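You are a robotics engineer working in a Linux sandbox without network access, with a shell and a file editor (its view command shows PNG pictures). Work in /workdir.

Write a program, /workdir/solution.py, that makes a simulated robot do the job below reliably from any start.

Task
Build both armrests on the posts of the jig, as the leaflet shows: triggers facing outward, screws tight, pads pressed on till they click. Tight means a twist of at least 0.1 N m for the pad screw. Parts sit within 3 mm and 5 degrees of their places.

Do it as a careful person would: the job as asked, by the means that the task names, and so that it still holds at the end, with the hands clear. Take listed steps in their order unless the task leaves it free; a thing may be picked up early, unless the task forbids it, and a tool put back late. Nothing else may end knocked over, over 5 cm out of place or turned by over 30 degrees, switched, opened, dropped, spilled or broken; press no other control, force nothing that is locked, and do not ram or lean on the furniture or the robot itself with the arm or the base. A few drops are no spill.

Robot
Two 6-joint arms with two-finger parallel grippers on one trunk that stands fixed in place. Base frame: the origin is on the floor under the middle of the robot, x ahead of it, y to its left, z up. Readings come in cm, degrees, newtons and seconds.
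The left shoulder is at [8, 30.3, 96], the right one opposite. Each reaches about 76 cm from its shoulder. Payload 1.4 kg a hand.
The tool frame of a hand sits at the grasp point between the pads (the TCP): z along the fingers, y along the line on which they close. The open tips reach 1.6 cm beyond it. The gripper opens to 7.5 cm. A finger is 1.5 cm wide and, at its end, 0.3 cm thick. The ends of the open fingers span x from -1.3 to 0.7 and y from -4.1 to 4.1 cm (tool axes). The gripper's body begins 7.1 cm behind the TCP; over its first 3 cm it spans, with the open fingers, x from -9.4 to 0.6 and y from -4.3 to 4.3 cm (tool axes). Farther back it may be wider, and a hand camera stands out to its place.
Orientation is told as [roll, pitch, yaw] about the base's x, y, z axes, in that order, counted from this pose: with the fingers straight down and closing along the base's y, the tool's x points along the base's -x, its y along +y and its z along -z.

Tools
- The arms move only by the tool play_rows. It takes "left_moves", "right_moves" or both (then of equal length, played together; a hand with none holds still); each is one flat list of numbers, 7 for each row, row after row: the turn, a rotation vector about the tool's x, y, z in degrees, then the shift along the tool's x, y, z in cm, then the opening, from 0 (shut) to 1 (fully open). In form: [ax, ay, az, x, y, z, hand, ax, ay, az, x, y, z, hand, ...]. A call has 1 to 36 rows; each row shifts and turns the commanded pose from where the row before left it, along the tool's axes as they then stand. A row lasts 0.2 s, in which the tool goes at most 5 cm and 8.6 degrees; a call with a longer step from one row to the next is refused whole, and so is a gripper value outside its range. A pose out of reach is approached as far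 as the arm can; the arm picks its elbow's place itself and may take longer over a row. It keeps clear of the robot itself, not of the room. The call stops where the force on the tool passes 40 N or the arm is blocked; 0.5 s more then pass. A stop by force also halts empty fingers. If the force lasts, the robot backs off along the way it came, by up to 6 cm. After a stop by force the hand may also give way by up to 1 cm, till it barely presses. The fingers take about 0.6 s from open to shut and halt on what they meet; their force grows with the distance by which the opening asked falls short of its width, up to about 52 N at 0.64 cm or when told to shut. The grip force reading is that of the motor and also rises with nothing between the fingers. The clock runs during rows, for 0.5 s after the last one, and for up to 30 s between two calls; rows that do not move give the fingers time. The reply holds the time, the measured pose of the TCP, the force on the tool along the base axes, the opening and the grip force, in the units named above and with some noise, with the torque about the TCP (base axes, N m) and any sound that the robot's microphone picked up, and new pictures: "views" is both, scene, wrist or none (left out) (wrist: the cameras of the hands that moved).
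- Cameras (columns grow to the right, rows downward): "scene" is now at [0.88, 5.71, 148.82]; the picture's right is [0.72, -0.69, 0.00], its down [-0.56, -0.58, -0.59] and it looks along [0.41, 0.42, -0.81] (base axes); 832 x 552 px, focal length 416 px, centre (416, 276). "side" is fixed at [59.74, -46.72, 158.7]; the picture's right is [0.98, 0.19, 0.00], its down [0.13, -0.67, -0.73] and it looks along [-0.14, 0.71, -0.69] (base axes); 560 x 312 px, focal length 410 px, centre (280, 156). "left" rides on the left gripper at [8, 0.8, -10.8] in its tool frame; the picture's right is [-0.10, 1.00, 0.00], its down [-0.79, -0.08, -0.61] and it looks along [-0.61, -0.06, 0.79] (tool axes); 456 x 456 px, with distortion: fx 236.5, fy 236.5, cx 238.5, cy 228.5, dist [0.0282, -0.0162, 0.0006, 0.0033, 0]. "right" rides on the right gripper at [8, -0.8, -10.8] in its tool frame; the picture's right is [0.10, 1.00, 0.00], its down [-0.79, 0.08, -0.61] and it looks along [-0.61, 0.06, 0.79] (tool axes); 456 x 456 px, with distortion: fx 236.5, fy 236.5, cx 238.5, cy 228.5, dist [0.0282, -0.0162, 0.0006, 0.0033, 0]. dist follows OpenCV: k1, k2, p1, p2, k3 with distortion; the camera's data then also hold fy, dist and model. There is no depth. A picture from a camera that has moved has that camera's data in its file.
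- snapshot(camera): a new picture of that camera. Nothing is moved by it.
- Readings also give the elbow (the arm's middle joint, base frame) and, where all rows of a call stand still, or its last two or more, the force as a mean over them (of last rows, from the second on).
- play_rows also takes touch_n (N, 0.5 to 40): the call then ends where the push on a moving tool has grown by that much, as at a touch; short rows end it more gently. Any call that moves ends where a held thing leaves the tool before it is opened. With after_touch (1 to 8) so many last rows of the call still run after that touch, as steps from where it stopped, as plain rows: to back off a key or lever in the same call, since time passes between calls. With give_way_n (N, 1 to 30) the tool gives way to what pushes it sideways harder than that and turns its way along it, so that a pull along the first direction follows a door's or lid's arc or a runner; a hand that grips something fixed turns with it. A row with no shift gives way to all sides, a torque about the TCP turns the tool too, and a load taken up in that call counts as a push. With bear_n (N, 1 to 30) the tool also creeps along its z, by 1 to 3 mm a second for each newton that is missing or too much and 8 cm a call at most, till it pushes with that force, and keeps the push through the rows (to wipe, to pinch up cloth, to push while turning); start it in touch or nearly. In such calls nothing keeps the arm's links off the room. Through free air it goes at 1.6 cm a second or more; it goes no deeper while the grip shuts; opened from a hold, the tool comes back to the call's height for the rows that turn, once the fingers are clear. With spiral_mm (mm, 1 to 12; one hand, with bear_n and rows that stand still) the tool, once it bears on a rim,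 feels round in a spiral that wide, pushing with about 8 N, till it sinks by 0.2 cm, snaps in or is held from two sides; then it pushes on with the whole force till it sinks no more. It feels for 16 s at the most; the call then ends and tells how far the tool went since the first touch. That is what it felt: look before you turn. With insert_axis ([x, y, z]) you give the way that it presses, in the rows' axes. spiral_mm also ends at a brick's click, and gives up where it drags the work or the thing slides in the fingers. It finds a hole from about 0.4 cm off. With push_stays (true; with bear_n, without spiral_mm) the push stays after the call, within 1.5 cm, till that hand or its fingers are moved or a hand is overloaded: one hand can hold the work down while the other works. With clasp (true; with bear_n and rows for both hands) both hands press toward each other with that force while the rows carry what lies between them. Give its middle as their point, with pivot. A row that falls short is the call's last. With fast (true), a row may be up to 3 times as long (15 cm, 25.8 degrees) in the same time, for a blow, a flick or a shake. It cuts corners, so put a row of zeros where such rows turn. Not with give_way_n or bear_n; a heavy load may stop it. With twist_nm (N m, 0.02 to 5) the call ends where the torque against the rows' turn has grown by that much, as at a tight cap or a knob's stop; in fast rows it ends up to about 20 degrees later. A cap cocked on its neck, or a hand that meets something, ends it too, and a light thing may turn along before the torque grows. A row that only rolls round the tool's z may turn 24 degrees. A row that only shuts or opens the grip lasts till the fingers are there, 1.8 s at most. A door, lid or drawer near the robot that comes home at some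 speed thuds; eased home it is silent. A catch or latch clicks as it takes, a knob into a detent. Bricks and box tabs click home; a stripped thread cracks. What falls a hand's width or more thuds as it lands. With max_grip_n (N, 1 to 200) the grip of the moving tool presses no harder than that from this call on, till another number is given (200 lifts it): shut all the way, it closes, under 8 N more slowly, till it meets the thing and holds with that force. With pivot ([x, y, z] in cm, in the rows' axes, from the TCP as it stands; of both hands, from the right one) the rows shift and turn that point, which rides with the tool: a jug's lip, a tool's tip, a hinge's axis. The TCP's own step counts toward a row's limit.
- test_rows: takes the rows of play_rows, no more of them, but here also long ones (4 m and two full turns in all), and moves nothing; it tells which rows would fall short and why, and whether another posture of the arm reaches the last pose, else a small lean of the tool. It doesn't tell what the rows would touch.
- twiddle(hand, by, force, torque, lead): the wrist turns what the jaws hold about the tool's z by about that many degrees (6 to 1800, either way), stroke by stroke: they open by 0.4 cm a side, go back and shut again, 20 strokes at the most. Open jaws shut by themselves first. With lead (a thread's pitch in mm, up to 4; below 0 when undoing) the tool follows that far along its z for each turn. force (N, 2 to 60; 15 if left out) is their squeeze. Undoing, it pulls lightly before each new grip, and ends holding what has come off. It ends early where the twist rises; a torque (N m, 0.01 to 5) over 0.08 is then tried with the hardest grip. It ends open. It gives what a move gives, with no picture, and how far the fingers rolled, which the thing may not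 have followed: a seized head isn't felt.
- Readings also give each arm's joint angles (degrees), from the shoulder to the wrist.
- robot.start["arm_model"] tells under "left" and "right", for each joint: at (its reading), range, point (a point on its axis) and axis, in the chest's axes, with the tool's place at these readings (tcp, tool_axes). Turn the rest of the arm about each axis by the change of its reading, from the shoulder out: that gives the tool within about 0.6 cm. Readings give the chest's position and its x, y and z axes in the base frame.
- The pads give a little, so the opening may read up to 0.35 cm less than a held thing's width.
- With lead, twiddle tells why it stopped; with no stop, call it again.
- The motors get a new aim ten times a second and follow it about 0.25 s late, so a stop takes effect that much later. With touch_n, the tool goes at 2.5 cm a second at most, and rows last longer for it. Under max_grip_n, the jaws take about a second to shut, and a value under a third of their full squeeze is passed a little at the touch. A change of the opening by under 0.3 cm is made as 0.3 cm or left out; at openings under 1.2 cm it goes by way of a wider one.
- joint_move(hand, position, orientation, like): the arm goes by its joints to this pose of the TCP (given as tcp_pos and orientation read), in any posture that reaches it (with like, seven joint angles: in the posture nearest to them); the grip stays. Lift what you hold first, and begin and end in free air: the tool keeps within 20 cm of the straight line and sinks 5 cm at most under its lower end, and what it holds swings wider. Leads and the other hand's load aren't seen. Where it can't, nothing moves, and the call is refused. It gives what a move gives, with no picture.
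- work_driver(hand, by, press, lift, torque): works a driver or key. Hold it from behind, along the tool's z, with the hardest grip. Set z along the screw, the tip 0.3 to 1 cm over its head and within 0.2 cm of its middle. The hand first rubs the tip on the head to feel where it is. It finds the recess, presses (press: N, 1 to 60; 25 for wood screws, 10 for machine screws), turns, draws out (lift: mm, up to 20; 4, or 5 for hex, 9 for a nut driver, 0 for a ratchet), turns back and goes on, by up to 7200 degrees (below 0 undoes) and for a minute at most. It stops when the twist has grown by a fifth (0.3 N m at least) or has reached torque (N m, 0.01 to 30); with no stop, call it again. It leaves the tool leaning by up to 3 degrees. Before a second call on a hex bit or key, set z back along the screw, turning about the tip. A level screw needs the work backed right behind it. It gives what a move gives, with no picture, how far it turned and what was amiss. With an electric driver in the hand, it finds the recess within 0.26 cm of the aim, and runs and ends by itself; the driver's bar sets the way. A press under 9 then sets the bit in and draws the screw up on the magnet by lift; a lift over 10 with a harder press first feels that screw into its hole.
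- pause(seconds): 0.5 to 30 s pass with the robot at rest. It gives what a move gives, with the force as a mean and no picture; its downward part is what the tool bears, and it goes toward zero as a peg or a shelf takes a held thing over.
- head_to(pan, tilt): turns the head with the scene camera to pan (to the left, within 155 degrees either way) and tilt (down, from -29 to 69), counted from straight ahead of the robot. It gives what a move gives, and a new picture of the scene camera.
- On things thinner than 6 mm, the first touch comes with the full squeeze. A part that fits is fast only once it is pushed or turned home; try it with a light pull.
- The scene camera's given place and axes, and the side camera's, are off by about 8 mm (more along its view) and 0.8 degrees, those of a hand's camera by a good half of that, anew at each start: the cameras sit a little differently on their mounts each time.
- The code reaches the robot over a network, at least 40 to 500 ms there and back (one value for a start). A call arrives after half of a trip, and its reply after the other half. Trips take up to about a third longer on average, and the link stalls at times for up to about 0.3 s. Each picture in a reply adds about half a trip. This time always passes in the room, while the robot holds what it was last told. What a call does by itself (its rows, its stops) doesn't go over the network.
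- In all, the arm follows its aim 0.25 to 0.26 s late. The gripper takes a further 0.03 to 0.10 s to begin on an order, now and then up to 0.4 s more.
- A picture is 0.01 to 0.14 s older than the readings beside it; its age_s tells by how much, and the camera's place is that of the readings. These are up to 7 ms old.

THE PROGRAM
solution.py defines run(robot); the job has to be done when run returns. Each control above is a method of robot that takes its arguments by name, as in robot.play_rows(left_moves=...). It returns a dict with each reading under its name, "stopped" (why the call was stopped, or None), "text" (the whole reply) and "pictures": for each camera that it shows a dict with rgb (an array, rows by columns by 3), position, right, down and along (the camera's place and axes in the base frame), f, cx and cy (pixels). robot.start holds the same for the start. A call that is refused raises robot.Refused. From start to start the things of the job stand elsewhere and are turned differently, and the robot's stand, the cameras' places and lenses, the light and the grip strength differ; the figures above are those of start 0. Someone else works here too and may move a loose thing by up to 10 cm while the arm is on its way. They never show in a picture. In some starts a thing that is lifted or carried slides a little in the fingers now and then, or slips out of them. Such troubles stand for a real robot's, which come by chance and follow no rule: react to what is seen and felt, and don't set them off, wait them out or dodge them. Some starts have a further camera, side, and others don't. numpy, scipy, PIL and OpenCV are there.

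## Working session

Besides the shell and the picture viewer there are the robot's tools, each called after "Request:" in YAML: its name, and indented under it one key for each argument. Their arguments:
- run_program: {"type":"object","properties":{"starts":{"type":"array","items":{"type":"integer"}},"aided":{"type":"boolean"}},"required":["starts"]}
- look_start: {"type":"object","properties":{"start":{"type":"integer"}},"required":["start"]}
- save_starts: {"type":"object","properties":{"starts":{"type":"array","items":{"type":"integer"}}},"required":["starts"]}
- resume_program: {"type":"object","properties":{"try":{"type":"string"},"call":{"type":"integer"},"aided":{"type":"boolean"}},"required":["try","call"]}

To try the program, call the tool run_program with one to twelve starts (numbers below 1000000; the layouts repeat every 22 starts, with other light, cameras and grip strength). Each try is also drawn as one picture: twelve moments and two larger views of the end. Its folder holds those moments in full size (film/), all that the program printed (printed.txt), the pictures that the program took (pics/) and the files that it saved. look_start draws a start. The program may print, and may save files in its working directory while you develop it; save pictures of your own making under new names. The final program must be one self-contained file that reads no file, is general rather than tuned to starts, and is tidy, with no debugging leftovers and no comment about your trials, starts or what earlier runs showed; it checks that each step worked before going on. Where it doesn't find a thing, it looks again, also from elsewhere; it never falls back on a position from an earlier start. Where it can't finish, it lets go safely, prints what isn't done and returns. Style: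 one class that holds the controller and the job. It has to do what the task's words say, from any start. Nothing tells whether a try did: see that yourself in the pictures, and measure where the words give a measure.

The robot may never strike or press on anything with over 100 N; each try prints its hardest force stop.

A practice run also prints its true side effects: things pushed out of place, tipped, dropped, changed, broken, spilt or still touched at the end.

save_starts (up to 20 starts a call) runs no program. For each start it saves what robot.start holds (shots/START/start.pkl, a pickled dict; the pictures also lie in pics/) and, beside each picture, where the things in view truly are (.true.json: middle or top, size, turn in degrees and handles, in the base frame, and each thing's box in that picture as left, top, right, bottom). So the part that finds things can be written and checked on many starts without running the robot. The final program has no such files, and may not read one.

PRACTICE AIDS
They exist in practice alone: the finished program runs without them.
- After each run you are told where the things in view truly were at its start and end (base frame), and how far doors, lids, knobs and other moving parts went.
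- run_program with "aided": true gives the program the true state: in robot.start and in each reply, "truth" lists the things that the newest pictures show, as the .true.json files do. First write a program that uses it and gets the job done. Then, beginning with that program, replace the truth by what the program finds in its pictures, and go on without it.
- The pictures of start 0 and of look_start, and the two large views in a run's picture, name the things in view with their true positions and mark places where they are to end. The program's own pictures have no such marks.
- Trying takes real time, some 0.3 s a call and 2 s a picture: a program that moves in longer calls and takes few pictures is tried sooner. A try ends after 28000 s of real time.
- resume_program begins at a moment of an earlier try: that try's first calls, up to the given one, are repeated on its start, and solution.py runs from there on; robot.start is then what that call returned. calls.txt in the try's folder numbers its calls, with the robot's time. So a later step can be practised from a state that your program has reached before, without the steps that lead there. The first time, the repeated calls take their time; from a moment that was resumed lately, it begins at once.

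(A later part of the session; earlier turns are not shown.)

Request:
run_program:
  starts: [212,213,214,215,216,217,218,219,220,221,222,223]

```text
start 212: the program ran to its end; ended at 2207 s after 789 calls; force stops 0; side effects: none; picture: runs/100_start212/film.png
truly, at the start (base frame, cm): arm column middle [54.2, 31.8, 78.2], turned -125.0 degrees; height trigger middle [42.3, 20.0, 74.8], turned -30.0 degrees; trigger spring middle [31.6, 13.2, 74.9], turned 106.0 degrees; pad plate middle [57.7, 21.4, 74.5], turned -102.0 degrees; arm column middle [57.4, -16.2, 78.2], turned 69.0 degrees; height trigger middle [43.8, -16.8, 74.8], turned 89.0 degrees; trigger spring middle [41.7, -26.1, 74.9], turned -49.0 degrees; pad plate middle [54.7, -25.4, 74.5], turned -86.0 degrees; pad screw middle [66.5, 13.4, 74.4], turned -91.0 degrees; pad screw middle [43.6, 14.0, 74.4], turned 78.0 degrees; arm pad middle [55.8, 49.9, 75.4], turned -115.0 degrees; pad screw middle [53.2, -26.9, 75.1], turned 69.0 degrees; pad screw middle [38.6, -12.0, 74.4], turned -152.0 degrees; arm pad middle [40.0, -36.8, 75.4], turned 82.0 degrees; short gas lift middle [36.6, 76.5, 84.1], turned -90.0 degrees; edge strip middle [54.1, -44.0, 74.4], turned -90.0 degrees
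truly, at the end (base frame, cm): arm column middle [55.6, -5.0, 81.7], turned -90.0 degrees; height trigger middle [55.6, -6.3, 85.1], turned -89.0 degrees; pad plate middle [55.6, 8.9, 86.4], turned -88.0 degrees; arm column middle [55.6, 9.0, 81.7], turned 90.0 degrees; height trigger middle [55.6, 10.3, 85.1], turned 90.0 degrees; pad plate middle [55.5, -5.0, 86.4], turned -89.0 degrees; arm pad middle [55.6, 8.9, 87.3], turned -88.0 degrees; arm pad middle [55.5, -5.0, 87.3], turned 91.0 degrees
truly, parts that move: way bar (green end pushed in: it drives in; red: o slides from -5 (shut) to 5 (open) mm: 5 at the start, 5 to 5 on the way, 5 at the end; electric cross screwdriver shaft turns from 0 (shut) to 360 (open) degrees: 0 at the start, -9604.3 to 0 on the way, -9604.3 at the end
Both armrests are built.

start 213: the program ran to its end; ended at 4241 s after 1781 calls; force stops 0; side effects: none; picture: runs/100_start213/film.png
truly, at the start (base frame, cm): arm column middle [53.0, 12.6, 78.2], turned -160.0 degrees; height trigger middle [28.6, 18.0, 74.8], turned -32.0 degrees; trigger spring middle [37.9, 25.6, 74.9], turned 23.0 degrees; pad plate middle [51.2, 24.0, 74.5], turned -90.0 degrees; arm column middle [44.3, -20.6, 78.2], turned 93.0 degrees; height trigger middle [31.6, -25.9, 74.8], turned 36.0 degrees; trigger spring middle [32.3, -20.9, 74.9], turned 37.0 degrees; pad plate middle [53.4, -29.0, 74.5], turned -87.0 degrees; pad screw middle [59.8, -19.1, 74.4], turned -14.0 degrees; pad screw middle [48.5, 3.3, 74.4], turned 9.0 degrees; arm pad middle [53.7, 39.2, 75.4], turned -43.0 degrees; pad screw middle [46.9, 23.7, 74.7], turned 77.0 degrees; pad screw middle [37.8, -15.6, 74.4], turned 172.0 degrees;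 arm pad middle [40.6, -40.0, 75.4], turned -109.0 degrees; electric cross screwdriver middle [70.0, -18.8, 89.9], turned -90.0 degrees; way bar (green end pushed in: it drives in; red: o middle [69.5, -18.8, 84.8], slid to 0.5 (shut -0.5, open 0.5)
truly, at the end (base frame, cm): arm column middle [55.6, -10.0, 81.7], turned -90.0 degrees; height trigger middle [55.6, -11.4, 85.1], turned -90.0 degrees; trigger spring middle [55.7, -24.7, 74.6], turned -82.0 degrees; pad plate middle [55.5, 3.9, 86.4], turned 88.0 degrees; arm column middle [55.6, 3.9, 81.7], turned 90.0 degrees; height trigger middle [55.7, 5.3, 85.1], turned 90.0 degrees; pad plate middle [55.5, -10.0, 86.4], turned -90.0 degrees; arm pad middle [55.5, 3.9, 87.3], turned -92.0 degrees; arm pad middle [55.5, -10.0, 87.3], turned -90.0 degrees
truly, parts that move: way bar (green end pushed in: it drives in; red: o slides from -5 (shut) to 5 (open) mm: 5 at the start, 5 to 5 on the way, 5 at the end; electric cross screwdriver shaft turns from 0 (shut) to 360 (open) degrees: 0 at the start, -9602.8 to 0 on the way, -9602.8 at the end
Setback while trying to mount a column: the screw is not in the fingers
Setback while trying to mount a plate: the plate does not go in
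Setback while trying to mount a plate: the plate does not go in
Both armrests are built.

start 214: the program ran to its end; ended at 2320 s after 827 calls; force stops 0; side effects: none; picture: runs/100_start214/film.png
truly, at the start (base frame, cm): arm column middle [54.6, 29.1, 78.2], turned -65.0 degrees; height trigger middle [37.9, -3.2, 74.8], turned -99.0 degrees; trigger spring middle [33.1, 7.7, 74.9], turned 142.0 degrees; pad plate middle [38.0, 29.5, 74.5], turned 90.0 degrees; arm column middle [66.0, -0.7, 78.2], turned -72.0 degrees; height trigger middle [28.5, -21.0, 74.8], turned -66.0 degrees; trigger spring middle [46.3, -16.2, 74.9], turned 79.0 degrees; pad plate middle [55.8, -21.5, 74.5], turned -85.0 degrees; pad screw middle [32.4, -10.8, 74.4], turned 143.0 degrees; pad screw middle [58.2, -9.5, 74.4], turned 109.0 degrees; arm pad middle [59.0, 38.5, 75.4], turned -83.0 degrees; pad screw middle [43.0, -9.4, 74.4], turned 149.0 degrees; pad screw middle [42.7, 18.9, 74.4], turned 155.0 degrees; arm pad middle [60.8, -30.0, 75.4], turned 87.0 degrees; edge strip middle [54.1, -39.0, 74.4], turned -90.0 degrees; back slat middle [55.6, -44.0, 75.4], turned 0.0 degrees
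truly, at the end (base frame, cm): arm column middle [55.6, 0.0, 81.7], turned -90.0 degrees; height trigger middle [55.6, -1.4, 85.1], turned -90.0 degrees; pad plate middle [55.5, 13.8, 86.4], turned 89.0 degrees; arm column middle [55.6, 13.9, 81.7], turned 90.0 degrees; height trigger middle [55.6, 15.3, 85.1], turned 90.0 degrees; pad plate middle [55.6, 0.0, 86.4], turned -92.0 degrees; arm pad middle [55.5, 13.8, 87.3], turned -91.0 degrees; arm pad middle [55.6, 0.0, 87.3], turned 88.0 degrees
truly, parts that move: way bar (green end pushed in: it drives in; red: o slides from -5 (shut) to 5 (open) mm: 5 at the start, 5 to 5 on the way, 5 at the end; electric cross screwdriver shaft turns from 0 (shut) to 360 (open) degrees: 0 at the start, -9627 to 0.6 on the way, -9627 at the end
Both armrests are built.

start 215: the program ran to its end; ended at 2521 s after 890 calls; force stops 0; side effects: none; picture: runs/100_start215/film.png
truly, at the start (base frame, cm): arm column middle [58.3, 18.5, 78.2], turned 112.0 degrees; height trigger middle [36.2, 6.9, 74.8], turned -20.0 degrees; trigger spring middle [63.7, 0.0, 74.9], turned -47.0 degrees; pad plate middle [36.8, 24.5, 74.5], turned -93.0 degrees; arm column middle [59.5, -18.9, 78.2], turned -171.0 degrees; height trigger middle [34.2, -30.4, 74.8], turned -33.0 degrees; trigger spring middle [44.5, -35.6, 74.9], turned 90.0 degrees; pad plate middle [56.1, -33.2, 74.5], turned -64.0 degrees; pad screw middle [41.4, 23.1, 75.1], turned 52.0 degrees; pad screw middle [38.6, -1.1, 74.4], turned -107.0 degrees; arm pad middle [47.4, 39.5, 75.4], turned -152.0 degrees; pad screw middle [43.0, -28.9, 74.4], turned -89.0 degrees; pad screw middle [47.5, 11.9, 74.4], turned 122.0 degrees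; arm pad middle [37.9, -17.3, 75.4], turned 114.0 degrees; electric cross screwdriver middle [70.0, -18.8, 89.9], turned -90.0 degrees; cross screwdriver middle [70.0, -27.3, 84.1], turned -90.0 degrees
truly, at the end (base frame, cm): arm column middle [55.6, 3.9, 81.7], turned 90.0 degrees; height trigger middle [55.6, -11.3, 85.1], turned -91.0 degrees; pad plate middle [55.6, 4.0, 86.4], turned -90.0 degrees; arm column middle [55.6, -10.0, 81.7], turned -90.0 degrees; height trigger middle [55.7, 5.3, 85.1], turned 91.0 degrees; pad plate middle [55.5, -9.9, 86.4], turned -91.0 degrees; arm pad middle [55.6, 4.0, 87.3], turned -90.0 degrees; arm pad middle [55.5, -9.9, 87.3], turned 89.0 degrees
truly, parts that move: way bar (green end pushed in: it drives in; red: o slides from -5 (shut) to 5 (open) mm: 5 at the start, 5 to 5 on the way, 5 at the end; electric cross screwdriver shaft turns from 0 (shut) to 360 (open) degrees: 0 at the start, -9707.5 to 0 on the way, -9707.5 at the end
Setback while trying to mount a pad: the pad is not in the fingers
Both armrests are built.

start 216: the program ran to its end; ended at 2869 s after 988 calls; force stops 0; side effects: none; picture: runs/100_start216/film.png
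truly, at the start (base frame, cm): arm column middle [42.8, 54.7, 78.2], turned -59.0 degrees; height trigger middle [27.1, 40.0, 74.8], turned 83.0 degrees; trigger spring middle [24.6, 48.5, 74.9], turned -162.0 degrees; pad plate middle [35.4, 57.8, 74.5], turned -49.0 degrees; arm column middle [61.9, 29.3, 78.2], turned -139.0 degrees; height trigger middle [51.9, 12.4, 74.8], turned 131.0 degrees; trigger spring middle [51.4, 21.3, 74.9], turned -9.0 degrees; pad plate middle [67.9, 17.9, 74.5], turned -40.0 degrees; pad screw middle [55.4, 46.5, 74.4], turned 69.0 degrees; arm pad middle [19.0, 68.9, 75.4], turned 148.0 degrees; pad screw middle [20.8, 33.7, 74.4], turned 34.0 degrees; pad screw middle [52.1, 6.1, 74.4], turned 134.0 degrees; arm pad middle [64.1, -0.5, 75.4], turned -57.0 degrees; electric cross screwdriver middle [69.8, 36.2, 89.9], turned -45.0 degrees
truly, at the end (base frame, cm): arm column middle [53.5, 32.2, 81.7], turned -45.0 degrees; height trigger middle [54.5, 31.3, 85.1], turned -46.0 degrees; pad plate middle [43.7, 42.2, 86.4], turned -44.0 degrees; arm column middle [43.6, 42.1, 81.7], turned 135.0 degrees; height trigger middle [42.6, 43.1, 85.1], turned 136.0 degrees; pad plate middle [53.4, 32.3, 86.4], turned -46.0 degrees; arm pad middle [53.4, 32.3, 87.3], turned 134.0 degrees; arm pad middle [43.7, 42.2, 87.3], turned -44.0 degrees; short gas lift middle [-17.6, 76.4, 84.1], turned -45.0 degrees; cross screwdriver middle [-3.4, 88.9, 84.1], turned -45.0 degrees; electric cross screwdriver middle [-9.4, 94.9, 89.9], turned -45.0 degrees; plate screw middle [-26.9, 81.3, 75.8], turned -45.0 degrees; plate screw middle [-24.5, 83.7, 75.8], turned -45.0 degrees
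truly, parts that move: way bar (green end pushed in: it drives in; red: o slides from -5 (shut) to 5 (open) mm: 5 at the start, 5 to 5 on the way, 5 at the end; electric cross screwdriver shaft turns from 0 (shut) to 360 (open) degrees: 0 at the start, -9653.9 to 0 on the way, -9653.9 at the end
Both armrests are built.

start 217: the program ran to its end; ended at 2804 s after 929 calls; force stops 0; side effects: none; picture: runs/100_start217/film.png
truly, at the start (base frame, cm): arm column middle [49.5, 39.4, 78.2], turned -4.0 degrees; height trigger middle [34.6, 22.5, 74.8], turned 14.0 degrees; trigger spring middle [48.1, -6.7, 74.9], turned 94.0 degrees; pad plate middle [61.2, 22.3, 74.5], turned -94.0 degrees; arm column middle [66.5, 2.7, 78.2], turned -164.0 degrees; height trigger middle [33.0, -0.1, 74.8], turned 43.0 degrees; trigger spring middle [53.7, -45.3, 74.9], turned 122.0 degrees; pad plate middle [48.3, -27.9, 74.5], turned -95.0 degrees; pad screw middle [42.8, 7.9, 74.4], turned 46.0 degrees; pad screw middle [57.1, -20.2, 74.4], turned -56.0 degrees; arm pad middle [64.6, 39.9, 75.4], turned 11.0 degrees; pad screw middle [36.8, -14.0, 74.4], turned -141.0 degrees; pad screw middle [38.6, 18.4, 74.4], turned 140.0 degrees; arm pad middle [49.7, -36.8, 75.4], turned 90.0 degrees; electric cross screwdriver middle [70.0, -18.8, 89.9], turned -90.0 degrees; cross screwdriver middle [70.0, -27.3, 84.1], turned -90.0 degrees
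truly, at the end (base frame, cm): arm column middle [55.6, 3.9, 81.7], turned 90.0 degrees; height trigger middle [55.6, 5.3, 85.1], turned 90.0 degrees; trigger spring middle [55.5, 4.0, 85.8], turned 69.0 degrees; pad plate middle [55.5, 4.0, 86.4], turned -89.0 degrees; arm column middle [55.6, -10.0, 81.7], turned -90.0 degrees; height trigger middle [55.6, -11.3, 85.1], turned -91.0 degrees; pad plate middle [55.7, -9.9, 86.4], turned -91.0 degrees; arm pad middle [55.5, 4.0, 87.3], turned 91.0 degrees; pad screw middle [59.2, 3.9, 85.7], turned -19.0 degrees; arm pad middle [55.7, -9.9, 87.3], turned 89.0 degrees
truly, parts that move: way bar (green end pushed in: it drives in; red: o slides from -5 (shut) to 5 (open) mm: 5 at the start, 5 to 5 on the way, 5 at the end; electric cross screwdriver shaft turns from 0 (shut) to 360 (open) degrees: 0 at the start, -9684.3 to 0 on the way, -9683.9 at the end
Both armrests are built.

start 218: the program ran to its end; ended at 2244 s after 825 calls; force stops 0; side effects: none; picture: runs/100_start218/film.png
truly, at the start (base frame, cm): arm column middle [58.1, 15.9, 78.2], turned 70.0 degrees; height trigger middle [46.6, 5.9, 74.8], turned -129.0 degrees; trigger spring middle [35.9, -17.0, 74.9], turned 69.0 degrees; pad plate middle [38.2, 17.0, 74.5], turned -21.0 degrees; arm column middle [34.9, -24.5, 78.2], turned 6.0 degrees; height trigger middle [37.2, 3.9, 74.8], turned 120.0 degrees; trigger spring middle [27.1, -22.5, 74.9], turned 118.0 degrees; pad plate middle [53.8, -27.9, 74.5], turned -62.0 degrees; pad screw middle [42.1, -24.4, 74.4], turned 158.0 degrees; pad screw middle [24.1, -29.8, 74.4], turned 137.0 degrees; arm pad middle [47.1, 39.8, 75.4], turned -120.0 degrees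; pad screw middle [42.4, -20.6, 74.4], turned 77.0 degrees; pad screw middle [23.1, -22.0, 74.4], turned 115.0 degrees; arm pad middle [44.6, -44.1, 75.4], turned -113.0 degrees; short gas lift middle [36.6, 66.5, 84.1], turned -90.0 degrees; cross screwdriver middle [55.5, 65.2, 84.1], turned -90.0 degrees
truly, at the end (base frame, cm): arm column middle [55.6, -1.0, 81.7], turned 90.0 degrees; height trigger middle [55.6, -16.4, 85.1], turned -91.0 degrees; pad plate middle [55.7, -1.0, 86.4], turned -92.0 degrees; arm column middle [55.6, -15.0, 81.7], turned -90.0 degrees; height trigger middle [55.6, 0.3, 85.1], turned 90.0 degrees; pad plate middle [55.5, -15.0, 86.4], turned -90.0 degrees; arm pad middle [55.7, -1.0, 87.3], turned 88.0 degrees; arm pad middle [55.5, -15.0, 87.3], turned -90.0 degrees
truly, parts that move: way bar (green end pushed in: it drives in; red: o slides from -5 (shut) to 5 (open) mm: 5 at the start, 5 to 5 on the way, 5 at the end; electric cross screwdriver shaft turns from 0 (shut) to 360 (open) degrees: 0 at the start, -9677.4 to 0.2 on the way, -9677.2 at the end
Setback while trying to mount a screw: the screw is not in the fingers
Both armrests are built.

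start 219: the program ran to its end; ended at 2564 s after 932 calls; force stops 0; side effects: none; picture: runs/100_start219/film.png
truly, at the start (base frame, cm): arm column middle [32.5, 24.0, 78.2], turned 176.0 degrees; height trigger middle [40.8, 31.3, 74.8], turned -73.0 degrees; trigger spring middle [50.9, 33.9, 74.9], turned 138.0 degrees; pad plate middle [49.3, 42.0, 74.5], turned -87.0 degrees; arm column middle [58.8, -3.2, 78.2], turned -113.0 degrees; height trigger middle [35.0, 9.9, 74.8], turned -79.0 degrees; trigger spring middle [50.5, -2.1, 74.9], turned -106.0 degrees; pad plate middle [36.6, -17.3, 74.5], turned -168.0 degrees; pad screw middle [28.9, 35.7, 74.4], turned 45.0 degrees; pad screw middle [65.4, 16.9, 74.4], turned 120.0 degrees; arm pad middle [39.7, 60.0, 75.4], turned -169.0 degrees; pad screw middle [63.7, 20.2, 74.4], turned -100.0 degrees; pad screw middle [47.2, -8.5, 74.4], turned 124.0 degrees; arm pad middle [60.7, -21.3, 75.4], turned -78.0 degrees; back slat middle [55.6, -39.0, 75.4], turned 0.0 degrees; back slat middle [55.6, -44.0, 75.4], turned 0.0 degrees
truly, at the end (base frame, cm): arm column middle [55.6, 10.0, 81.7], turned -90.0 degrees; height trigger middle [55.6, 25.3, 85.1], turned 90.0 degrees; pad plate middle [55.6, 23.9, 86.4], turned -91.0 degrees; arm column middle [55.6, 23.9, 81.7], turned 90.0 degrees; height trigger middle [55.6, 8.6, 85.1], turned -90.0 degrees; pad plate middle [55.6, 9.9, 86.4], turned -88.0 degrees; arm pad middle [55.6, 23.9, 87.3], turned 89.0 degrees; arm pad middle [55.6, 9.9, 87.3], turned -88.0 degrees
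truly, parts that move: way bar (green end pushed in: it drives in; red: o slides from -5 (shut) to 5 (open) mm: 5 at the start, 5 to 5 on the way, 5 at the end; electric cross screwdriver shaft turns from 0 (shut) to 360 (open) degrees: 0 at the start, -9741.7 to 0 on the way, -9741.7 at the end
Setback while trying to mount a pad: a straight move is out of reach
Both armrests are built.

start 220: the program ran to its end; ended at 2085 s after 394 calls; force stops 0; side effects: none; picture: runs/100_start220/film.png
truly, at the start (base frame, cm): arm column middle [53.2, 47.9, 78.2], turned 48.0 degrees; height trigger middle [26.8, 25.3, 74.8], turned 42.0 degrees; trigger spring middle [38.7, 48.8, 74.9], turned 171.0 degrees; pad plate middle [36.1, 60.2, 74.5], turned -79.0 degrees; arm column middle [47.5, 9.8, 78.2], turned -137.0 degrees; height trigger middle [32.9, 18.8, 74.8], turned -41.0 degrees; trigger spring middle [41.4, 15.6, 74.9], turned 41.0 degrees; pad plate middle [64.1, 21.6, 74.5], turned 52.0 degrees; pad screw middle [26.5, 30.7, 74.4], turned -60.0 degrees; pad screw middle [55.6, 20.0, 74.4], turned -3.0 degrees; arm pad middle [14.4, 65.3, 75.4], turned 147.0 degrees; pad screw middle [47.1, 15.9, 74.4], turned -155.0 degrees; pad screw middle [60.9, 37.3, 74.4], turned -163.0 degrees; arm pad middle [79.4, 14.6, 75.4], turned 148.0 degrees
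truly, at the end (base frame, cm): arm column middle [43.6, 42.1, 81.7], turned 135.0 degrees; height trigger middle [18.0, 37.9, 74.8], turned 92.0 degrees; trigger spring middle [38.7, 48.8, 74.9], turned 171.0 degrees; pad plate middle [36.1, 60.2, 74.5], turned -79.0 degrees; arm column middle [53.5, 32.2, 81.7], turned -45.0 degrees; height trigger middle [42.6, 43.0, 85.1], turned 135.0 degrees; trigger spring middle [41.4, 15.6, 74.9], turned 41.0 degrees; pad plate middle [64.1, 21.6, 74.5], turned 52.0 degrees; pad screw middle [26.5, 30.7, 74.4], turned -60.0 degrees; arm pad middle [14.4, 65.3, 75.4], turned 147.0 degrees; pad screw middle [26.3, 47.6, 74.4], turned -72.0 degrees; arm pad middle [79.4, 14.6, 75.4], turned 148.0 degrees; short gas lift middle [-17.6, 76.4, 84.1], turned -45.0 degrees; electric cross screwdriver middle [-9.4, 94.9, 89.9], turned -45.0 degrees; way bar (green end pushed in: it drives in; red: o middle [-9.7, 94.6, 84.8], slid to 0.5 (shut -0.5, open 0.5); plate screw middle [-26.9, 81.3, 75.8], turned -45.0 degrees
truly, parts that move: way bar (green end pushed in: it drives in; red: o slides from -5 (shut) to 5 (open) mm: 5 at the start, 5 to 5 on the way, 5 at the end; electric cross screwdriver shaft turns from 0 (shut) to 360 (open) degrees: 0 at the start, 0 to 0 on the way, 0 at the end
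Setback while trying to mount a trigger: the trigger is no longer where it was
Setback while trying to mount a trigger: no hand gets at the trigger
Setback while trying to mount a trigger: no trigger was found
Setback while trying to mount a trigger: no hand gets at the trigger
Setback while trying to mount a trigger: no hand gets at the trigger
Setback while trying to mount a trigger: no hand gets at the trigger
Setback while trying to mount a trigger: no hand gets at the trigger
Setback while trying to mount a trigger: no hand gets at the trigger
Setback while trying to mount a trigger: no hand gets at the trigger
Not done: find the parts; mount a trigger; mount a spring; mount a plate; mount a screw; tighten the screws; mount a pad; take the hands clear.

start 221: the program ran to its end; ended at 2058 s after 776 calls; force stops 0; side effects: none; picture: runs/100_start221/film.png
truly, at the start (base frame, cm): arm column middle [64.3, 12.9, 78.2], turned -157.0 degrees; height trigger middle [50.9, 15.8, 74.8], turned 174.0 degrees; trigger spring middle [35.8, -6.5, 74.9], turned 57.0 degrees; pad plate middle [44.5, 26.0, 74.5], turned -63.0 degrees; arm column middle [32.7, -29.2, 78.2], turned 54.0 degrees; height trigger middle [35.0, 5.6, 74.8], turned 13.0 degrees; trigger spring middle [47.3, -16.8, 74.9], turned -21.0 degrees; pad plate middle [53.0, -24.6, 74.5], turned 108.0 degrees; pad screw middle [37.7, -15.6, 74.4], turned -73.0 degrees; arm pad middle [58.5, 40.8, 75.4], turned 92.0 degrees; pad screw middle [43.5, 13.0, 74.4], turned 89.0 degrees; pad screw middle [49.9, 11.4, 74.4], turned 55.0 degrees; arm pad middle [45.2, -41.6, 75.4], turned 79.0 degrees; short gas lift middle [36.6, 71.5, 84.1], turned -90.0 degrees; edge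 strip middle [54.1, -49.0, 74.4], turned -90.0 degrees; back slat middle [55.6, -54.0, 75.4], turned 0.0 degrees
truly, at the end (base frame, cm): arm column middle [55.6, -10.0, 81.7], turned -90.0 degrees; height trigger middle [55.7, 5.3, 85.1], turned 90.0 degrees; pad plate middle [55.7, 4.1, 86.4], turned -91.0 degrees; arm column middle [55.6, 3.9, 81.7], turned 90.0 degrees; height trigger middle [55.6, -11.3, 85.1], turned -91.0 degrees; pad plate middle [55.6, -10.0, 86.4], turned 89.0 degrees; arm pad middle [55.7, 4.1, 87.3], turned 89.0 degrees; arm pad middle [55.6, -10.0, 87.3], turned 89.0 degrees
truly, parts that move: way bar (green end pushed in: it drives in; red: o slides from -5 (shut) to 5 (open) mm: 5 at the start, 5 to 5 on the way, 5 at the end; electric cross screwdriver shaft turns from 0 (shut) to 360 (open) degrees: 0 at the start, -9553.3 to 0 on the way, -9553.3 at the end
Both armrests are built.

start 222: the program ran to its end; ended at 2646 s after 885 calls; force stops 0; side effects: none; picture: runs/100_start222/film.png
truly, at the start (base frame, cm): arm column middle [44.4, 17.4, 78.2], turned 140.0 degrees; height trigger middle [37.6, -0.9, 74.8], turned -13.0 degrees; trigger spring middle [65.1, 9.4, 74.9], turned -171.0 degrees; pad plate middle [58.0, 16.3, 74.5], turned -92.0 degrees; arm column middle [57.2, -18.1, 78.2], turned -64.0 degrees; height trigger middle [45.3, -21.4, 74.8], turned -50.0 degrees; trigger spring middle [31.7, -7.5, 74.9], turned -93.0 degrees; pad plate middle [38.2, -22.4, 74.5], turned 1.0 degrees; pad screw middle [47.4, -2.3, 74.4], turned 169.0 degrees; pad screw middle [40.1, 7.8, 74.4], turned 124.0 degrees; arm pad middle [49.1, 39.5, 75.4], turned -34.0 degrees; pad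 screw middle [36.7, -12.5, 74.4], turned 52.0 degrees; pad screw middle [57.4, -25.1, 74.4], turned -178.0 degrees; arm pad middle [49.4, -39.5, 75.4], turned -98.0 degrees; electric cross screwdriver middle [70.0, -18.8, 89.9], turned -90.0 degrees; cross screwdriver middle [70.0, -27.3, 84.1], turned -90.0 degrees
truly, at the end (base frame, cm): arm column middle [55.6, 4.0, 81.7], turned 90.0 degrees; height trigger middle [55.6, -11.4, 85.1], turned -90.0 degrees; trigger spring middle [55.7, 4.0, 85.8], turned -167.0 degrees; pad plate middle [55.7, 3.9, 86.4], turned -91.0 degrees; arm column middle [55.6, -10.0, 81.7], turned -90.0 degrees; height trigger middle [55.7, 5.3, 85.1], turned 89.0 degrees; trigger spring middle [55.6, -10.1, 85.8], turned -137.0 degrees; pad plate middle [55.4, -10.1, 86.4], turned -90.0 degrees; pad screw middle [52.0, -10.0, 86.3], turned 104.0 degrees; pad screw middle [59.2, -10.0, 86.3], turned 167.0 degrees; arm pad middle [49.1, 39.5, 75.4], turned -34.0 degrees; pad screw middle [61.0, 2.6, 86.6], turned 90.0 degrees; pad screw middle [52.0, 4.0, 86.3], turned -165.0 degrees; arm pad middle [49.4, -39.5, 75.4], turned -98.0 degrees
truly, parts that move: way bar (green end pushed in: it drives in; red: o slides from -5 (shut) to 5 (open) mm: 5 at the start, 5 to 5 on the way, 5 at the end; electric cross screwdriver shaft turns from 0 (shut) to 360 (open) degrees: 0 at the start, -7997 to 0.1 on the way, -7997 at the end
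Setback while trying to see whether a part is in its seat: no hand gets at the screw in the plate
Setback while trying to see whether a part is in its seat: no hand gets at the screw in the plate
Setback while trying to see whether a part is in its seat: no hand gets at the screw in the plate
Setback while trying to see whether a part is in its seat: no hand gets at the screw in the plate
Setback while trying to see whether a part is in its seat: the screw is not in the fingers
Setback while trying to tighten the screws: the bit slides off the screw
Setback while trying to see whether a part is in its seat: the screw is not in the fingers
Setback while trying to tighten the screws: the bit slides off the screw
Setback while trying to see whether a part is in its seat: no hand gets at the screw in the plate
Setback while trying to see whether a part is in its seat: the screw is not in the fingers
Setback while trying to tighten the screws: the bit slides off the screw
Setback while trying to see whether a part is in its seat: the screw is not in the fingers
Setback while trying to tighten the screws: the bit slides off the screw
Setback while trying to see whether a part is in its seat: the screw is not in the fingers
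Not done: see whether a part is in its seat; find the parts; mount a screw; tighten the screws; mount a pad; take the hands clear.

start 223: the program ran to its end; ended at 2116 s after 790 calls; force stops 0; side effects: none; picture: runs/100_start223/film.png
truly, at the start (base frame, cm): arm column middle [31.4, 30.0, 78.2], turned 99.0 degrees; height trigger middle [39.4, 49.8, 74.8], turned -102.0 degrees; trigger spring middle [41.3, 59.1, 74.9], turned 144.0 degrees; pad plate middle [60.1, 50.8, 74.5], turned -80.0 degrees; arm column middle [33.5, 17.2, 78.2], turned 141.0 degrees; height trigger middle [65.3, 23.6, 74.8], turned 51.0 degrees; trigger spring middle [29.6, 9.9, 74.9], turned -179.0 degrees; pad plate middle [43.0, 0.1, 74.5], turned -105.0 degrees; pad screw middle [34.9, 37.9, 74.4], turned -18.0 degrees; pad screw middle [45.7, 17.0, 74.4], turned 114.0 degrees; arm pad middle [55.6, 61.6, 75.4], turned -110.0 degrees; pad screw middle [37.9, 44.1, 74.4], turned 150.0 degrees; arm pad middle [43.6, -9.9, 75.4], turned -101.0 degrees; back slat middle [55.6, -29.0, 75.4], turned 0.0 degrees; back slat middle [55.6, -34.0, 75.4], turned 0.0 degrees; back slat middle [55.6, -24.0, 75.4], turned 0.0 degrees
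truly, at the end (base frame, cm): arm column middle [55.6, 20.0, 81.7], turned -90.0 degrees; height trigger middle [55.6, 18.6, 85.1], turned -91.0 degrees; pad plate middle [55.6, 20.0, 86.4], turned -90.0 degrees; arm column middle [55.6, 34.0, 81.7], turned 90.0 degrees; height trigger middle [55.6, 35.4, 85.1], turned 90.0 degrees; pad plate middle [55.5, 34.1, 86.4], turned -89.0 degrees; arm pad middle [55.5, 34.1, 87.3], turned -89.0 degrees; arm pad middle [55.6, 20.0, 87.3], turned -90.0 degrees
truly, parts that move: electric cross screwdriver shaft turns from 0 (shut) to 360 (open) degrees: 0 at the start, -9627.6 to 0 on the way, -9627.6 at the end; way bar (green end pushed in: it drives in; red: o slides from -5 (shut) to 5 (open) mm: 5 at the start, 5 to 5 on the way, 5 at the end
Both armrests are built.
```

View /workdir/runs/100_start220/film.png

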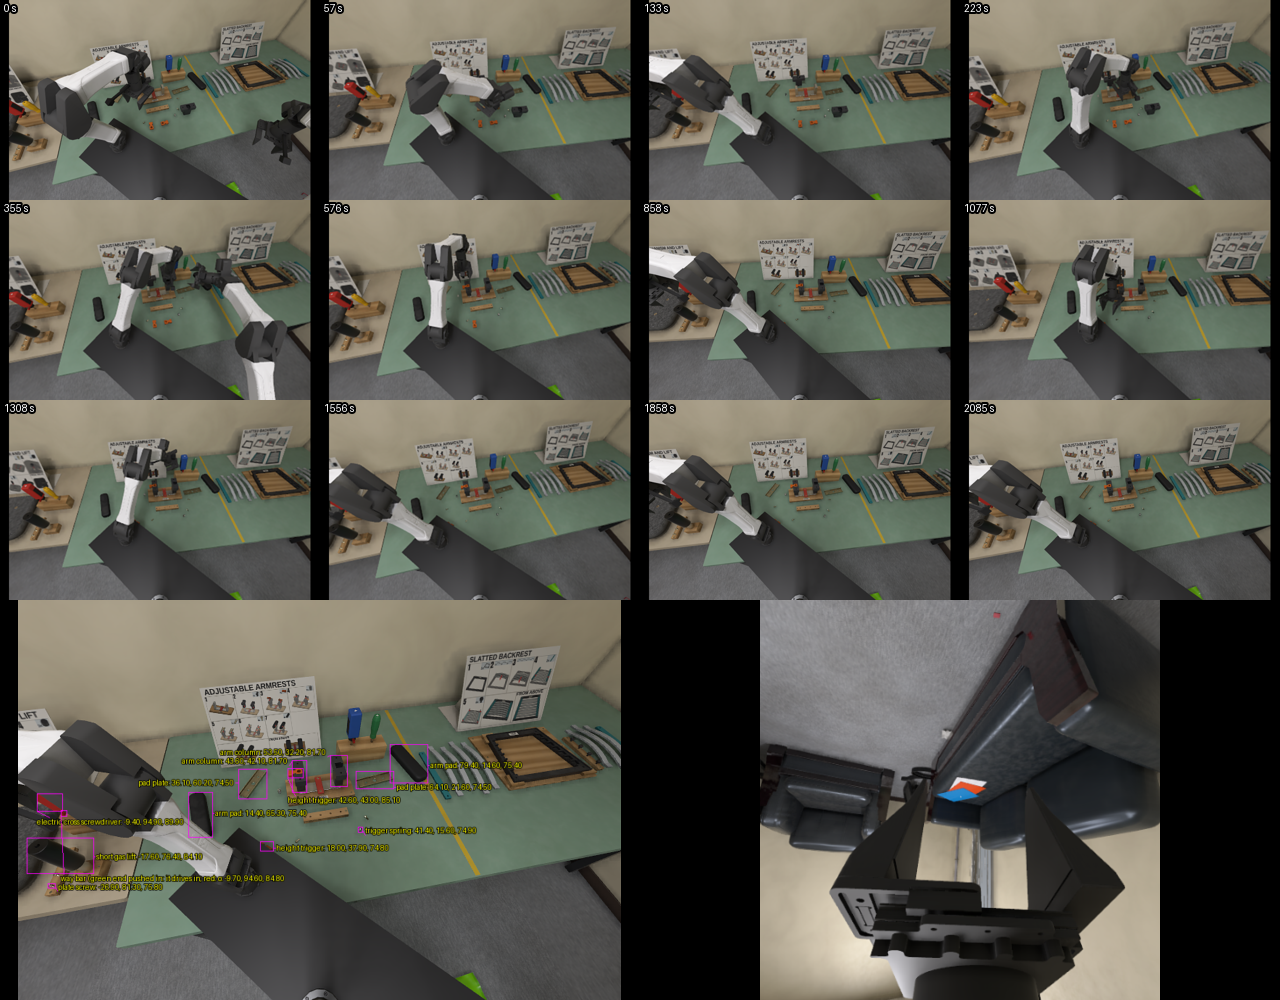

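```bash
cd /workdir; cat cs.py sheet.py; ls runs/100_start213/pics | wc -l; ls runs/100_start222/pics | wc -l; cat src/d_look.py | sed -n 240,420p
```

```text
import glob,json,cv2,numpy as np,os,sys
def crop(f,pt,cm,size):
    d=json.load(open(f[:-3]+'json'));v=np.array(pt)-d['position'];z=v@d['along'];u=d['cx']+d['f']*(v@d['right'])/z;w=d['cy']+d['f']*(v@d['down'])/z
    half=cm*d['f']/abs(z);s=size/2/half;im=cv2.warpAffine(cv2.imread(f),np.array([[s,0,size/2-s*u],[0,s,size/2-s*w]]),(size,size),flags=cv2.INTER_CUBIC)
    im=(255*(im/255.)**.75).astype(np.uint8);cv2.putText(im,os.path.basename(f)[:-4],(3,14),0,.5,(0,255,255),1);return im
def num(f): return int(os.path.basename(f).split('_')[0])
def go(run,cam,a,b,pt,cm,out,cols=6,size=250,step=1):
    F=sorted([f for f in glob.glob('runs/%s/pics/*_%s.png'%(run,cam)) if a<=num(f)<=b],key=num)[::step]
    ims=[crop(f,pt,cm,size) for f in F]
    while len(ims)%cols: ims.append(0*ims[0])
    cv2.imwrite(out,np.vstack([np.hstack(ims[k:k+cols]) for k in range(0,len(ims),cols)]));print(len(F))
import sys,cv2,numpy as np
def sheet(files,out,cols=2,scale=1.0):
    ims=[cv2.imread(f) for f in files]
    ims=[cv2.resize(i,None,fx=scale,fy=scale,interpolation=cv2.INTER_AREA if scale<1 else cv2.INTER_CUBIC) for i in ims]
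    h=max(i.shape[0] for i in ims); w=max(i.shape[1] for i in ims)
    rows=(len(ims)+cols-1)//cols
    S=np.zeros((h*rows,w*cols,3),np.uint8)
    for k,(i,f) in enumerate(zip(ims,files)):
        r,c=divmod(k,cols); S[r*h:r*h+i.shape[0],c*w:c*w+i.shape[1]]=i
        cv2.putText(S,'/'.join(f.split('/')[-3:]).replace('/pics',''),(c*w+3,r*h+14),0,0.45,(0,255,255),1)
    cv2.imwrite(out,S)
if __name__=='__main__':
    sheet(sys.argv[4:],sys.argv[1],int(sys.argv[2]),float(sys.argv[3]))
972
566

    def forget(self, thing):
        self.things = [other for other in self.things if other is not thing]
        if thing.sure:
            self.last_seen, self.counted = thing.pose[:3, 3], False
            self.mislaid.add(thing.kind)

    def candidates(self, view, kind, known, centre, reach):
        """The parts of a kind that a view shows round a place: for each its score, its pose and whether it is beyond doubt."""
        eye, found = world(view.camera)[:3, 3], []
        fixtures = self.obstacles([thing for thing in self.things if thing.kind != 'block'])
        for rests in [RESTS[kind]] + [[rest] for rest in FALLEN.get(kind, []) if kind in self.mislaid]:
            fallen = rests is not RESTS[kind]
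            for score, pose in detect(view, kind, known, centre, reach, 4 + 4 * (kind in SHINY), rests):
                place = apply(inv(self.jig.pose), pose[:3, 3])[:2]
                barred = pose[0, 3] < 17.5 and abs(pose[1, 3]) < 45 or box_gap(np.r_[pose[:2, 3], TABLE + 0.2, 0][None], *fixtures) < -0.5
                plain, share = bool(kind not in SHINY or norm(pose[:3, 3] - eye) < 32), 0
                good = score > (0.25 if plain or kind == 'spring' else 0.15) and not barred and (place == place.clip(*WORKING_AREA)).all()
                if good and plain:
                    pose, share = recognise(view, kind, pose, known)
                    least = (0.45, 1.03) if fallen and kind in SHINY else (0.68, 1.12) if fallen else (0.55, 1.12)
                    good = share > least[0] and score + share > least[1]
                if good:
                    sure = plain and score > 0.5 * (kind in ('plate', 'pad', 'trigger'))
                    found.append(Record(merit=score + share - 0.05 * fallen, score=score, kind=kind, pose=pose, sure=sure))
        found.sort(key=lambda part: -part.merit)
        return [part for k, part in enumerate(found) if not any(same_place(part, better) for better in found[:k])]

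    def take_stock(self, view, centre, reach):
        """Bring the list of loose parts up to date with what a view shows round a place; notes which of them it shows for sure."""
        view.hand.sigma, view.shown = None, []
        eye = world(view.camera)[:3, 3]
        earlier = [thing for thing in self.things if thing.loose and norm(thing.pose[:2, 3] - centre[:2]) < reach]
        known = [thing for thing in self.things if thing not in earlier]
        for kind in LOOKS:
            for part in self.candidates(view, kind, known, centre, reach):
                distance = norm(top_of(part) - eye)
                twin = min((t for t in earlier if t.kind == kind), key=lambda t: norm(top_of(t) - top_of(part)), default=None)
                if twin is None or not same_place(twin, part, 1.8):
                    twin = body(kind, part.pose)
                    twin.loose, twin.distance = True, np.inf
                    self.things.append(twin)
                else:
                    earlier.remove(twin)
                if distance < max(twin.distance, PARTS[kind].distance + 6):
                    orient(view, twin, part.pose, known)
                    twin.distance, twin.score = distance, part.score
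                twin.sure |= part.sure
                known.append(twin)
                view.shown += [twin] * part.sure
        for thing in earlier:
            middle = apply(thing.pose, [PARTS[thing.kind].middle])
            if in_view(view, middle, known)[0] and norm(middle[0] - eye) < (max(thing.distance + 10, 32) if thing.kind in SHINY else 150):
                if not thing.sure or likeness(view.colour[silhouettes(view, [thing], 0) > 0], thing.kind).mean() < 0.2:
                    self.forget(thing)
        for plate, small in itertools.product(self.loose('plate'), self.loose('screw') + self.loose('spring')):
            if plate.sure and (abs(apply(inv(plate.pose), top_of(small))[:2]) < FOOTPRINTS['plate'][:2]).all():
                self.forget(small)
        view.shown, view.hand.sigma = [thing for thing in view.shown if thing in self.things], HAND_DOUBT
        self.note('stock', centre[:2], [(t.kind[:3], *t.pose[:2, 3].round().astype(int).tolist(), round(t.score, 2)) for t in known if t.loose and (t in view.shown or reach > 20)])

    def survey(self):
        """Take stock of the whole working area with the head camera."""
        view = self.overview()
        view.hand = Record()
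        self.take_stock(view, apply(self.jig.pose, [-5, 0, 0]), 60)
        self.unseen = np.where(in_view(view, self.cells, self.things), 0.1, 1.0) + (norm((self.cells - self.last_seen)[:, :2]) < 13)

    def look_down(self, place, distance, steep=0.93):
        """A hand's view of a place from about a distance above; None if there is no way to one."""
        distance = max(distance, self.headroom() + 14)
        for extra in (0, 7, 15):
            options = []
            for arm in self.arms.values():
                if not arm.held:
                    q, rays = self.viewpoints(arm, place, distance - 3 + extra, distance + 3 + extra)
                    merits = np.minimum(unit(rays)[:, 2], steep) + 0.1 * np.sign(place[1]) * arm.side - 0.0007 * norm(q - self.joints(arm))
                    for spot in disc(*place, 1.2)[::4]:
                        covered = hidden(place + rays, spot, [(thing, 0) for thing in self.things if not thing.loose])
                        merits -= 0.12 * covered * (not covered.all())
                    for spot, ray in self.vain_looks:
                        merits -= 0.3 * (norm(spot - place) < 4) * np.maximum(1 - 2 * norm(unit(rays) - ray), 0)
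                    options += [(merit + self.random.uniform(0, 0.05), arm, goal) for merit, goal in zip(merits, q)]
            if options and (max(options, key=first)[0] > 0.5 or extra == 15):
                _, arm, goal = max(options, key=first)
                self.park(self.other(arm))
                arm.opening = FULL_OPENING
                return self.go_and_look(arm, goal)
        return None

    def look_elsewhere(self, view, place):
        """Let later looks at a place come from other sides than this view."""
        self.vain_looks.append((place, unit(world(view.camera)[:3, 3] - place)))

    def align(self, view):
        """Set a hand's view true by the jig and what is mounted on it."""
        fixed = [(view, thing) for thing in self.things if not thing.loose and thing.kind in ('jig', 'column', 'trigger', 'plate')]
        search(fixed, self.things, [view.hand], 3, 24)
        fit(fixed, self.things, (4, 3, 2, 2))

    def examine(self, place, distance):
        """Look down on a place from close by, and take stock there; returns the view, if there is a way to one."""
        self.unseen[norm(self.cells - place) < 10] *= 0.5
        view = self.look_down(place, distance)
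        if view:
            self.take_stock(view, place, 13)
            near = (norm(self.cells - place) < 12) & (norm(self.cells - world(view.camera)[:3, 3]) < 31)
            self.unseen[near & in_view(view, self.cells, self.things)] *= 0.05
        return view

    def look_at(self, thing):
        """See a loose thing anew from close by; returns the view and the thing, which is None if it is not there."""
        place = top_of(thing)
        for _ in range(1 + (thing.sure or thing.score > 0.4)):
            view = self.examine(place, PARTS[thing.kind].distance)
            seen = [other for other in view.shown if other.kind == thing.kind] if view else []
            if seen or not view:
                break
            self.look_elsewhere(view, place)
        if thing not in seen:
            self.forget(thing)
        return view, min(seen, key=lambda other: norm(other.pose[:3, 3] - place), default=None)

    def locate(self, kind, count, sweep=True):
        """Look about till so many loose parts of a kind are known for sure; returns whether they are."""
        while sum(thing.sure for thing in self.loose(kind)) < count:
            guesses = [thing for thing in self.loose(kind) if not thing.sure]
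            free = box_gap(np.c_[self.cells, np.zeros(len(self.cells))][:, None], *self.obstacles()) > 0.2
            hopes = (norm(self.cells[:, None] - self.cells) < 9) @ (self.unseen * free)
            if guesses:
                self.look_at(max(guesses, key=lambda thing: thing.score))
            elif sweep and hopes.max() > 1.2:
                self.examine(self.cells[(hopes * free).argmax()], 20)
            else:
                return False
        return True
```

```bash
cd /workdir && python3 - <<'E'
import glob,json,os,numpy as np
from cs import *
def near(run,pt,maxd=30):
    out=[]
    for f in sorted(glob.glob('runs/%s/pics/*.png'%run),key=num):
        if 'scene' in f or 'side' in f: continue
        try: d=json.load(open(f[:-3]+'json'))
        except: continue
        v=np.array(pt)-d['position'];z=v@d['along']
        if 5<z<maxd and abs(v@d['right'])<0.5*z and abs(v@d['down'])<0.6*z: out.append(f)
    return out
F=near('100_start213',[55.6,-10,86]);print(len(F),[os.path.basename(f)[:-4] for f in F][::4])
F=near('100_start222',[59.2,4,86]);print(len(F),[os.path.basename(f)[:-4] for f in F][::3])
E
awk '{print $1,$2,$4}' runs/100_start213/calls.txt | grep head_to | tr '\n' ';'
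```

```text
271 ['012_left', '025_right', '033_right', '097_right', '199_right', '269_left', '275_left', '337_left', '350_left', '361_left', '454_left', '463_left', '473_left', '488_left', '534_left', '544_left', '564_left', '575_left', '593_left', '613_left', '637_left', '654_left', '664_left', '685_left', '708_left', '728_left', '752_left', '763_left', '785_left', '806_left', '814_left', '839_left', '862_left', '912_left', '920_left', '933_left', '942_left', '959_left', '970_left', '988_left', '1009_left', '1029_left', '1041_left', '1051_left', '1071_left', '1092_left', '1109_left', '1119_left', '1136_left', '1148_left', '1169_left', '1189_left', '1213_left', '1224_left', '1239_left', '1281_left', '1293_left', '1300_left', '1432_right', '1487_right', '1495_right', '1503_right', '1649_left', '1679_left', '1696_left', '1725_left', '1757_left', '1834_left']
132 ['007_left', '022_left', '033_right', '092_right', '113_left', '233_right', '243_left', '257_right', '268_left', '273_right', '281_left', '287_right', '311_right', '327_right', '334_left', '341_right', '349_left', '370_left', '383_left', '424_left', '429_right', '438_left', '442_left', '446_left', '451_left', '454_left', '457_left', '462_left', '474_right', '482_right', '591_left', '624_left', '644_left', '682_left', '709_left', '749_left', '754_left', '763_left', '794_left', '835_left', '844_left', '876_left', '891_left', '906_left']
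3 12.7 head_to;4 14.0 head_to;29 120.0 head_to;99 488.7 head_to;127 596.3 head_to;458 1455.1 head_to;835 2141.8 head_to;1198 2798.3 head_to;
```

View /workdir/runs/100_start213/film.png

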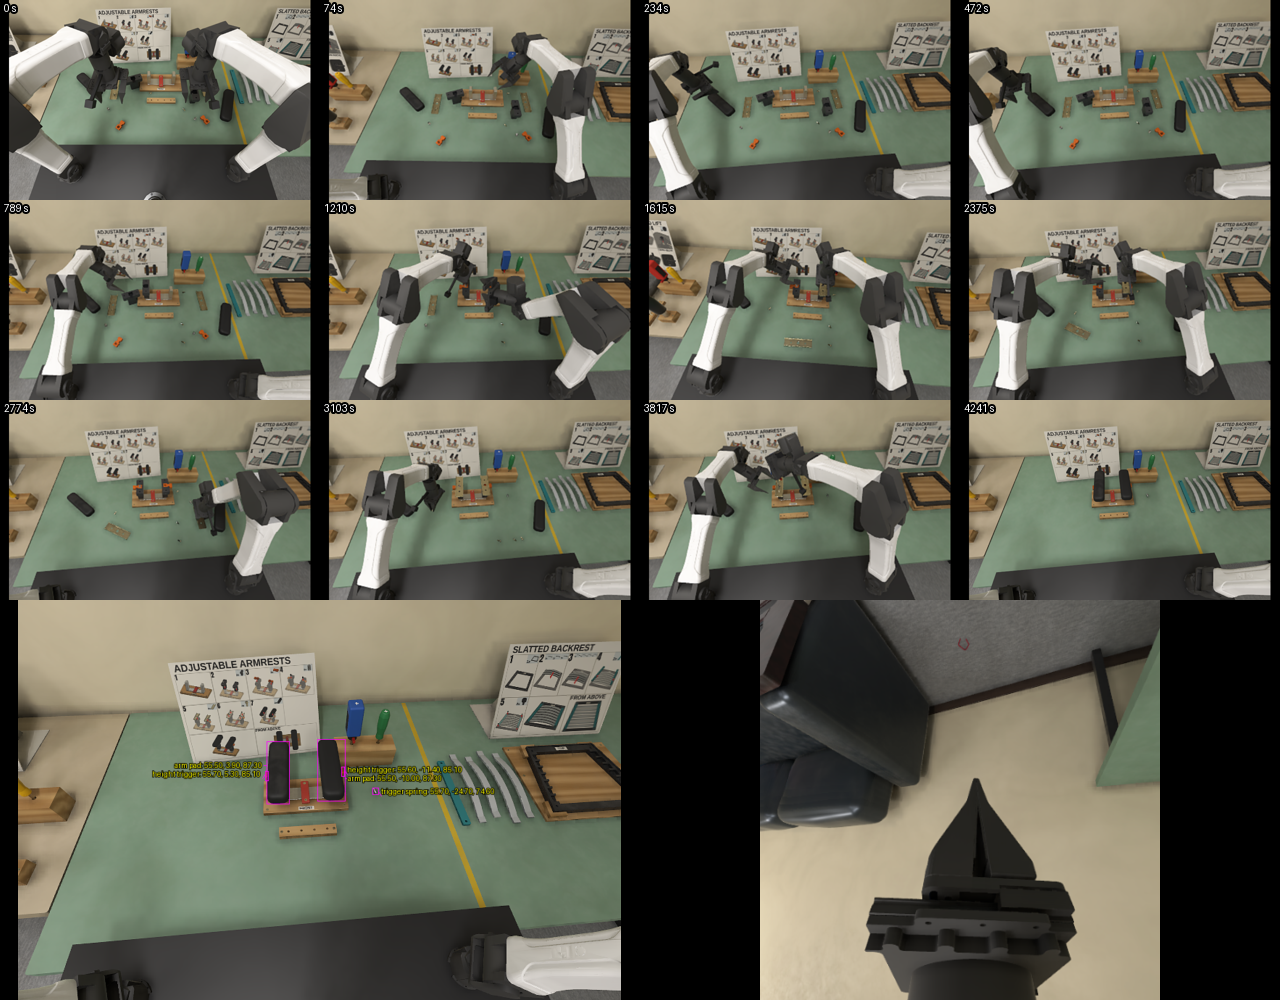

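```bash
cd /workdir && python3 - <<'E'
import glob,json,os,numpy as np
from cs import *
def near(run,pt,maxd=30,a=0,b=9999):
    out=[]
    for f in sorted(glob.glob('runs/%s/pics/*.png'%run),key=num):
        if 'scene' in f or 'side' in f or not a<=num(f)<=b: continue
        try: d=json.load(open(f[:-3]+'json'))
        except: continue
        v=np.array(pt)-d['position'];z=v@d['along']
        if 5<z<maxd and abs(v@d['right'])<0.7*z and abs(v@d['down'])<0.8*z: out.append(f)
    return out
def sheet(F,pt,cm,out,cols=6,size=220):
    ims=[crop(f,pt,cm,size) for f in F]
    while len(ims)%cols: ims.append(0*ims[0])
    cv2.imwrite(out,np.vstack([np.hstack(ims[k:k+cols]) for k in range(0,len(ims),cols)]));print(len(F))
pt=[55.6,-10,86]
F=near('100_start213',pt,32,400,560);sheet(F[::max(1,len(F)//30+1)],pt,4,'v/a.png')
F=near('100_start213',pt,32,560,1310);F=[f for f in F if 'left' in f];sheet(F[::len(F)//29+1],pt,4,'v/b.png')
pt=[59.2,4,86.3]
F=near('100_start222',pt,32,415,760);sheet(F[::len(F)//35+1],pt,4,'v/c.png')
E
```

```text
17
29
31
```

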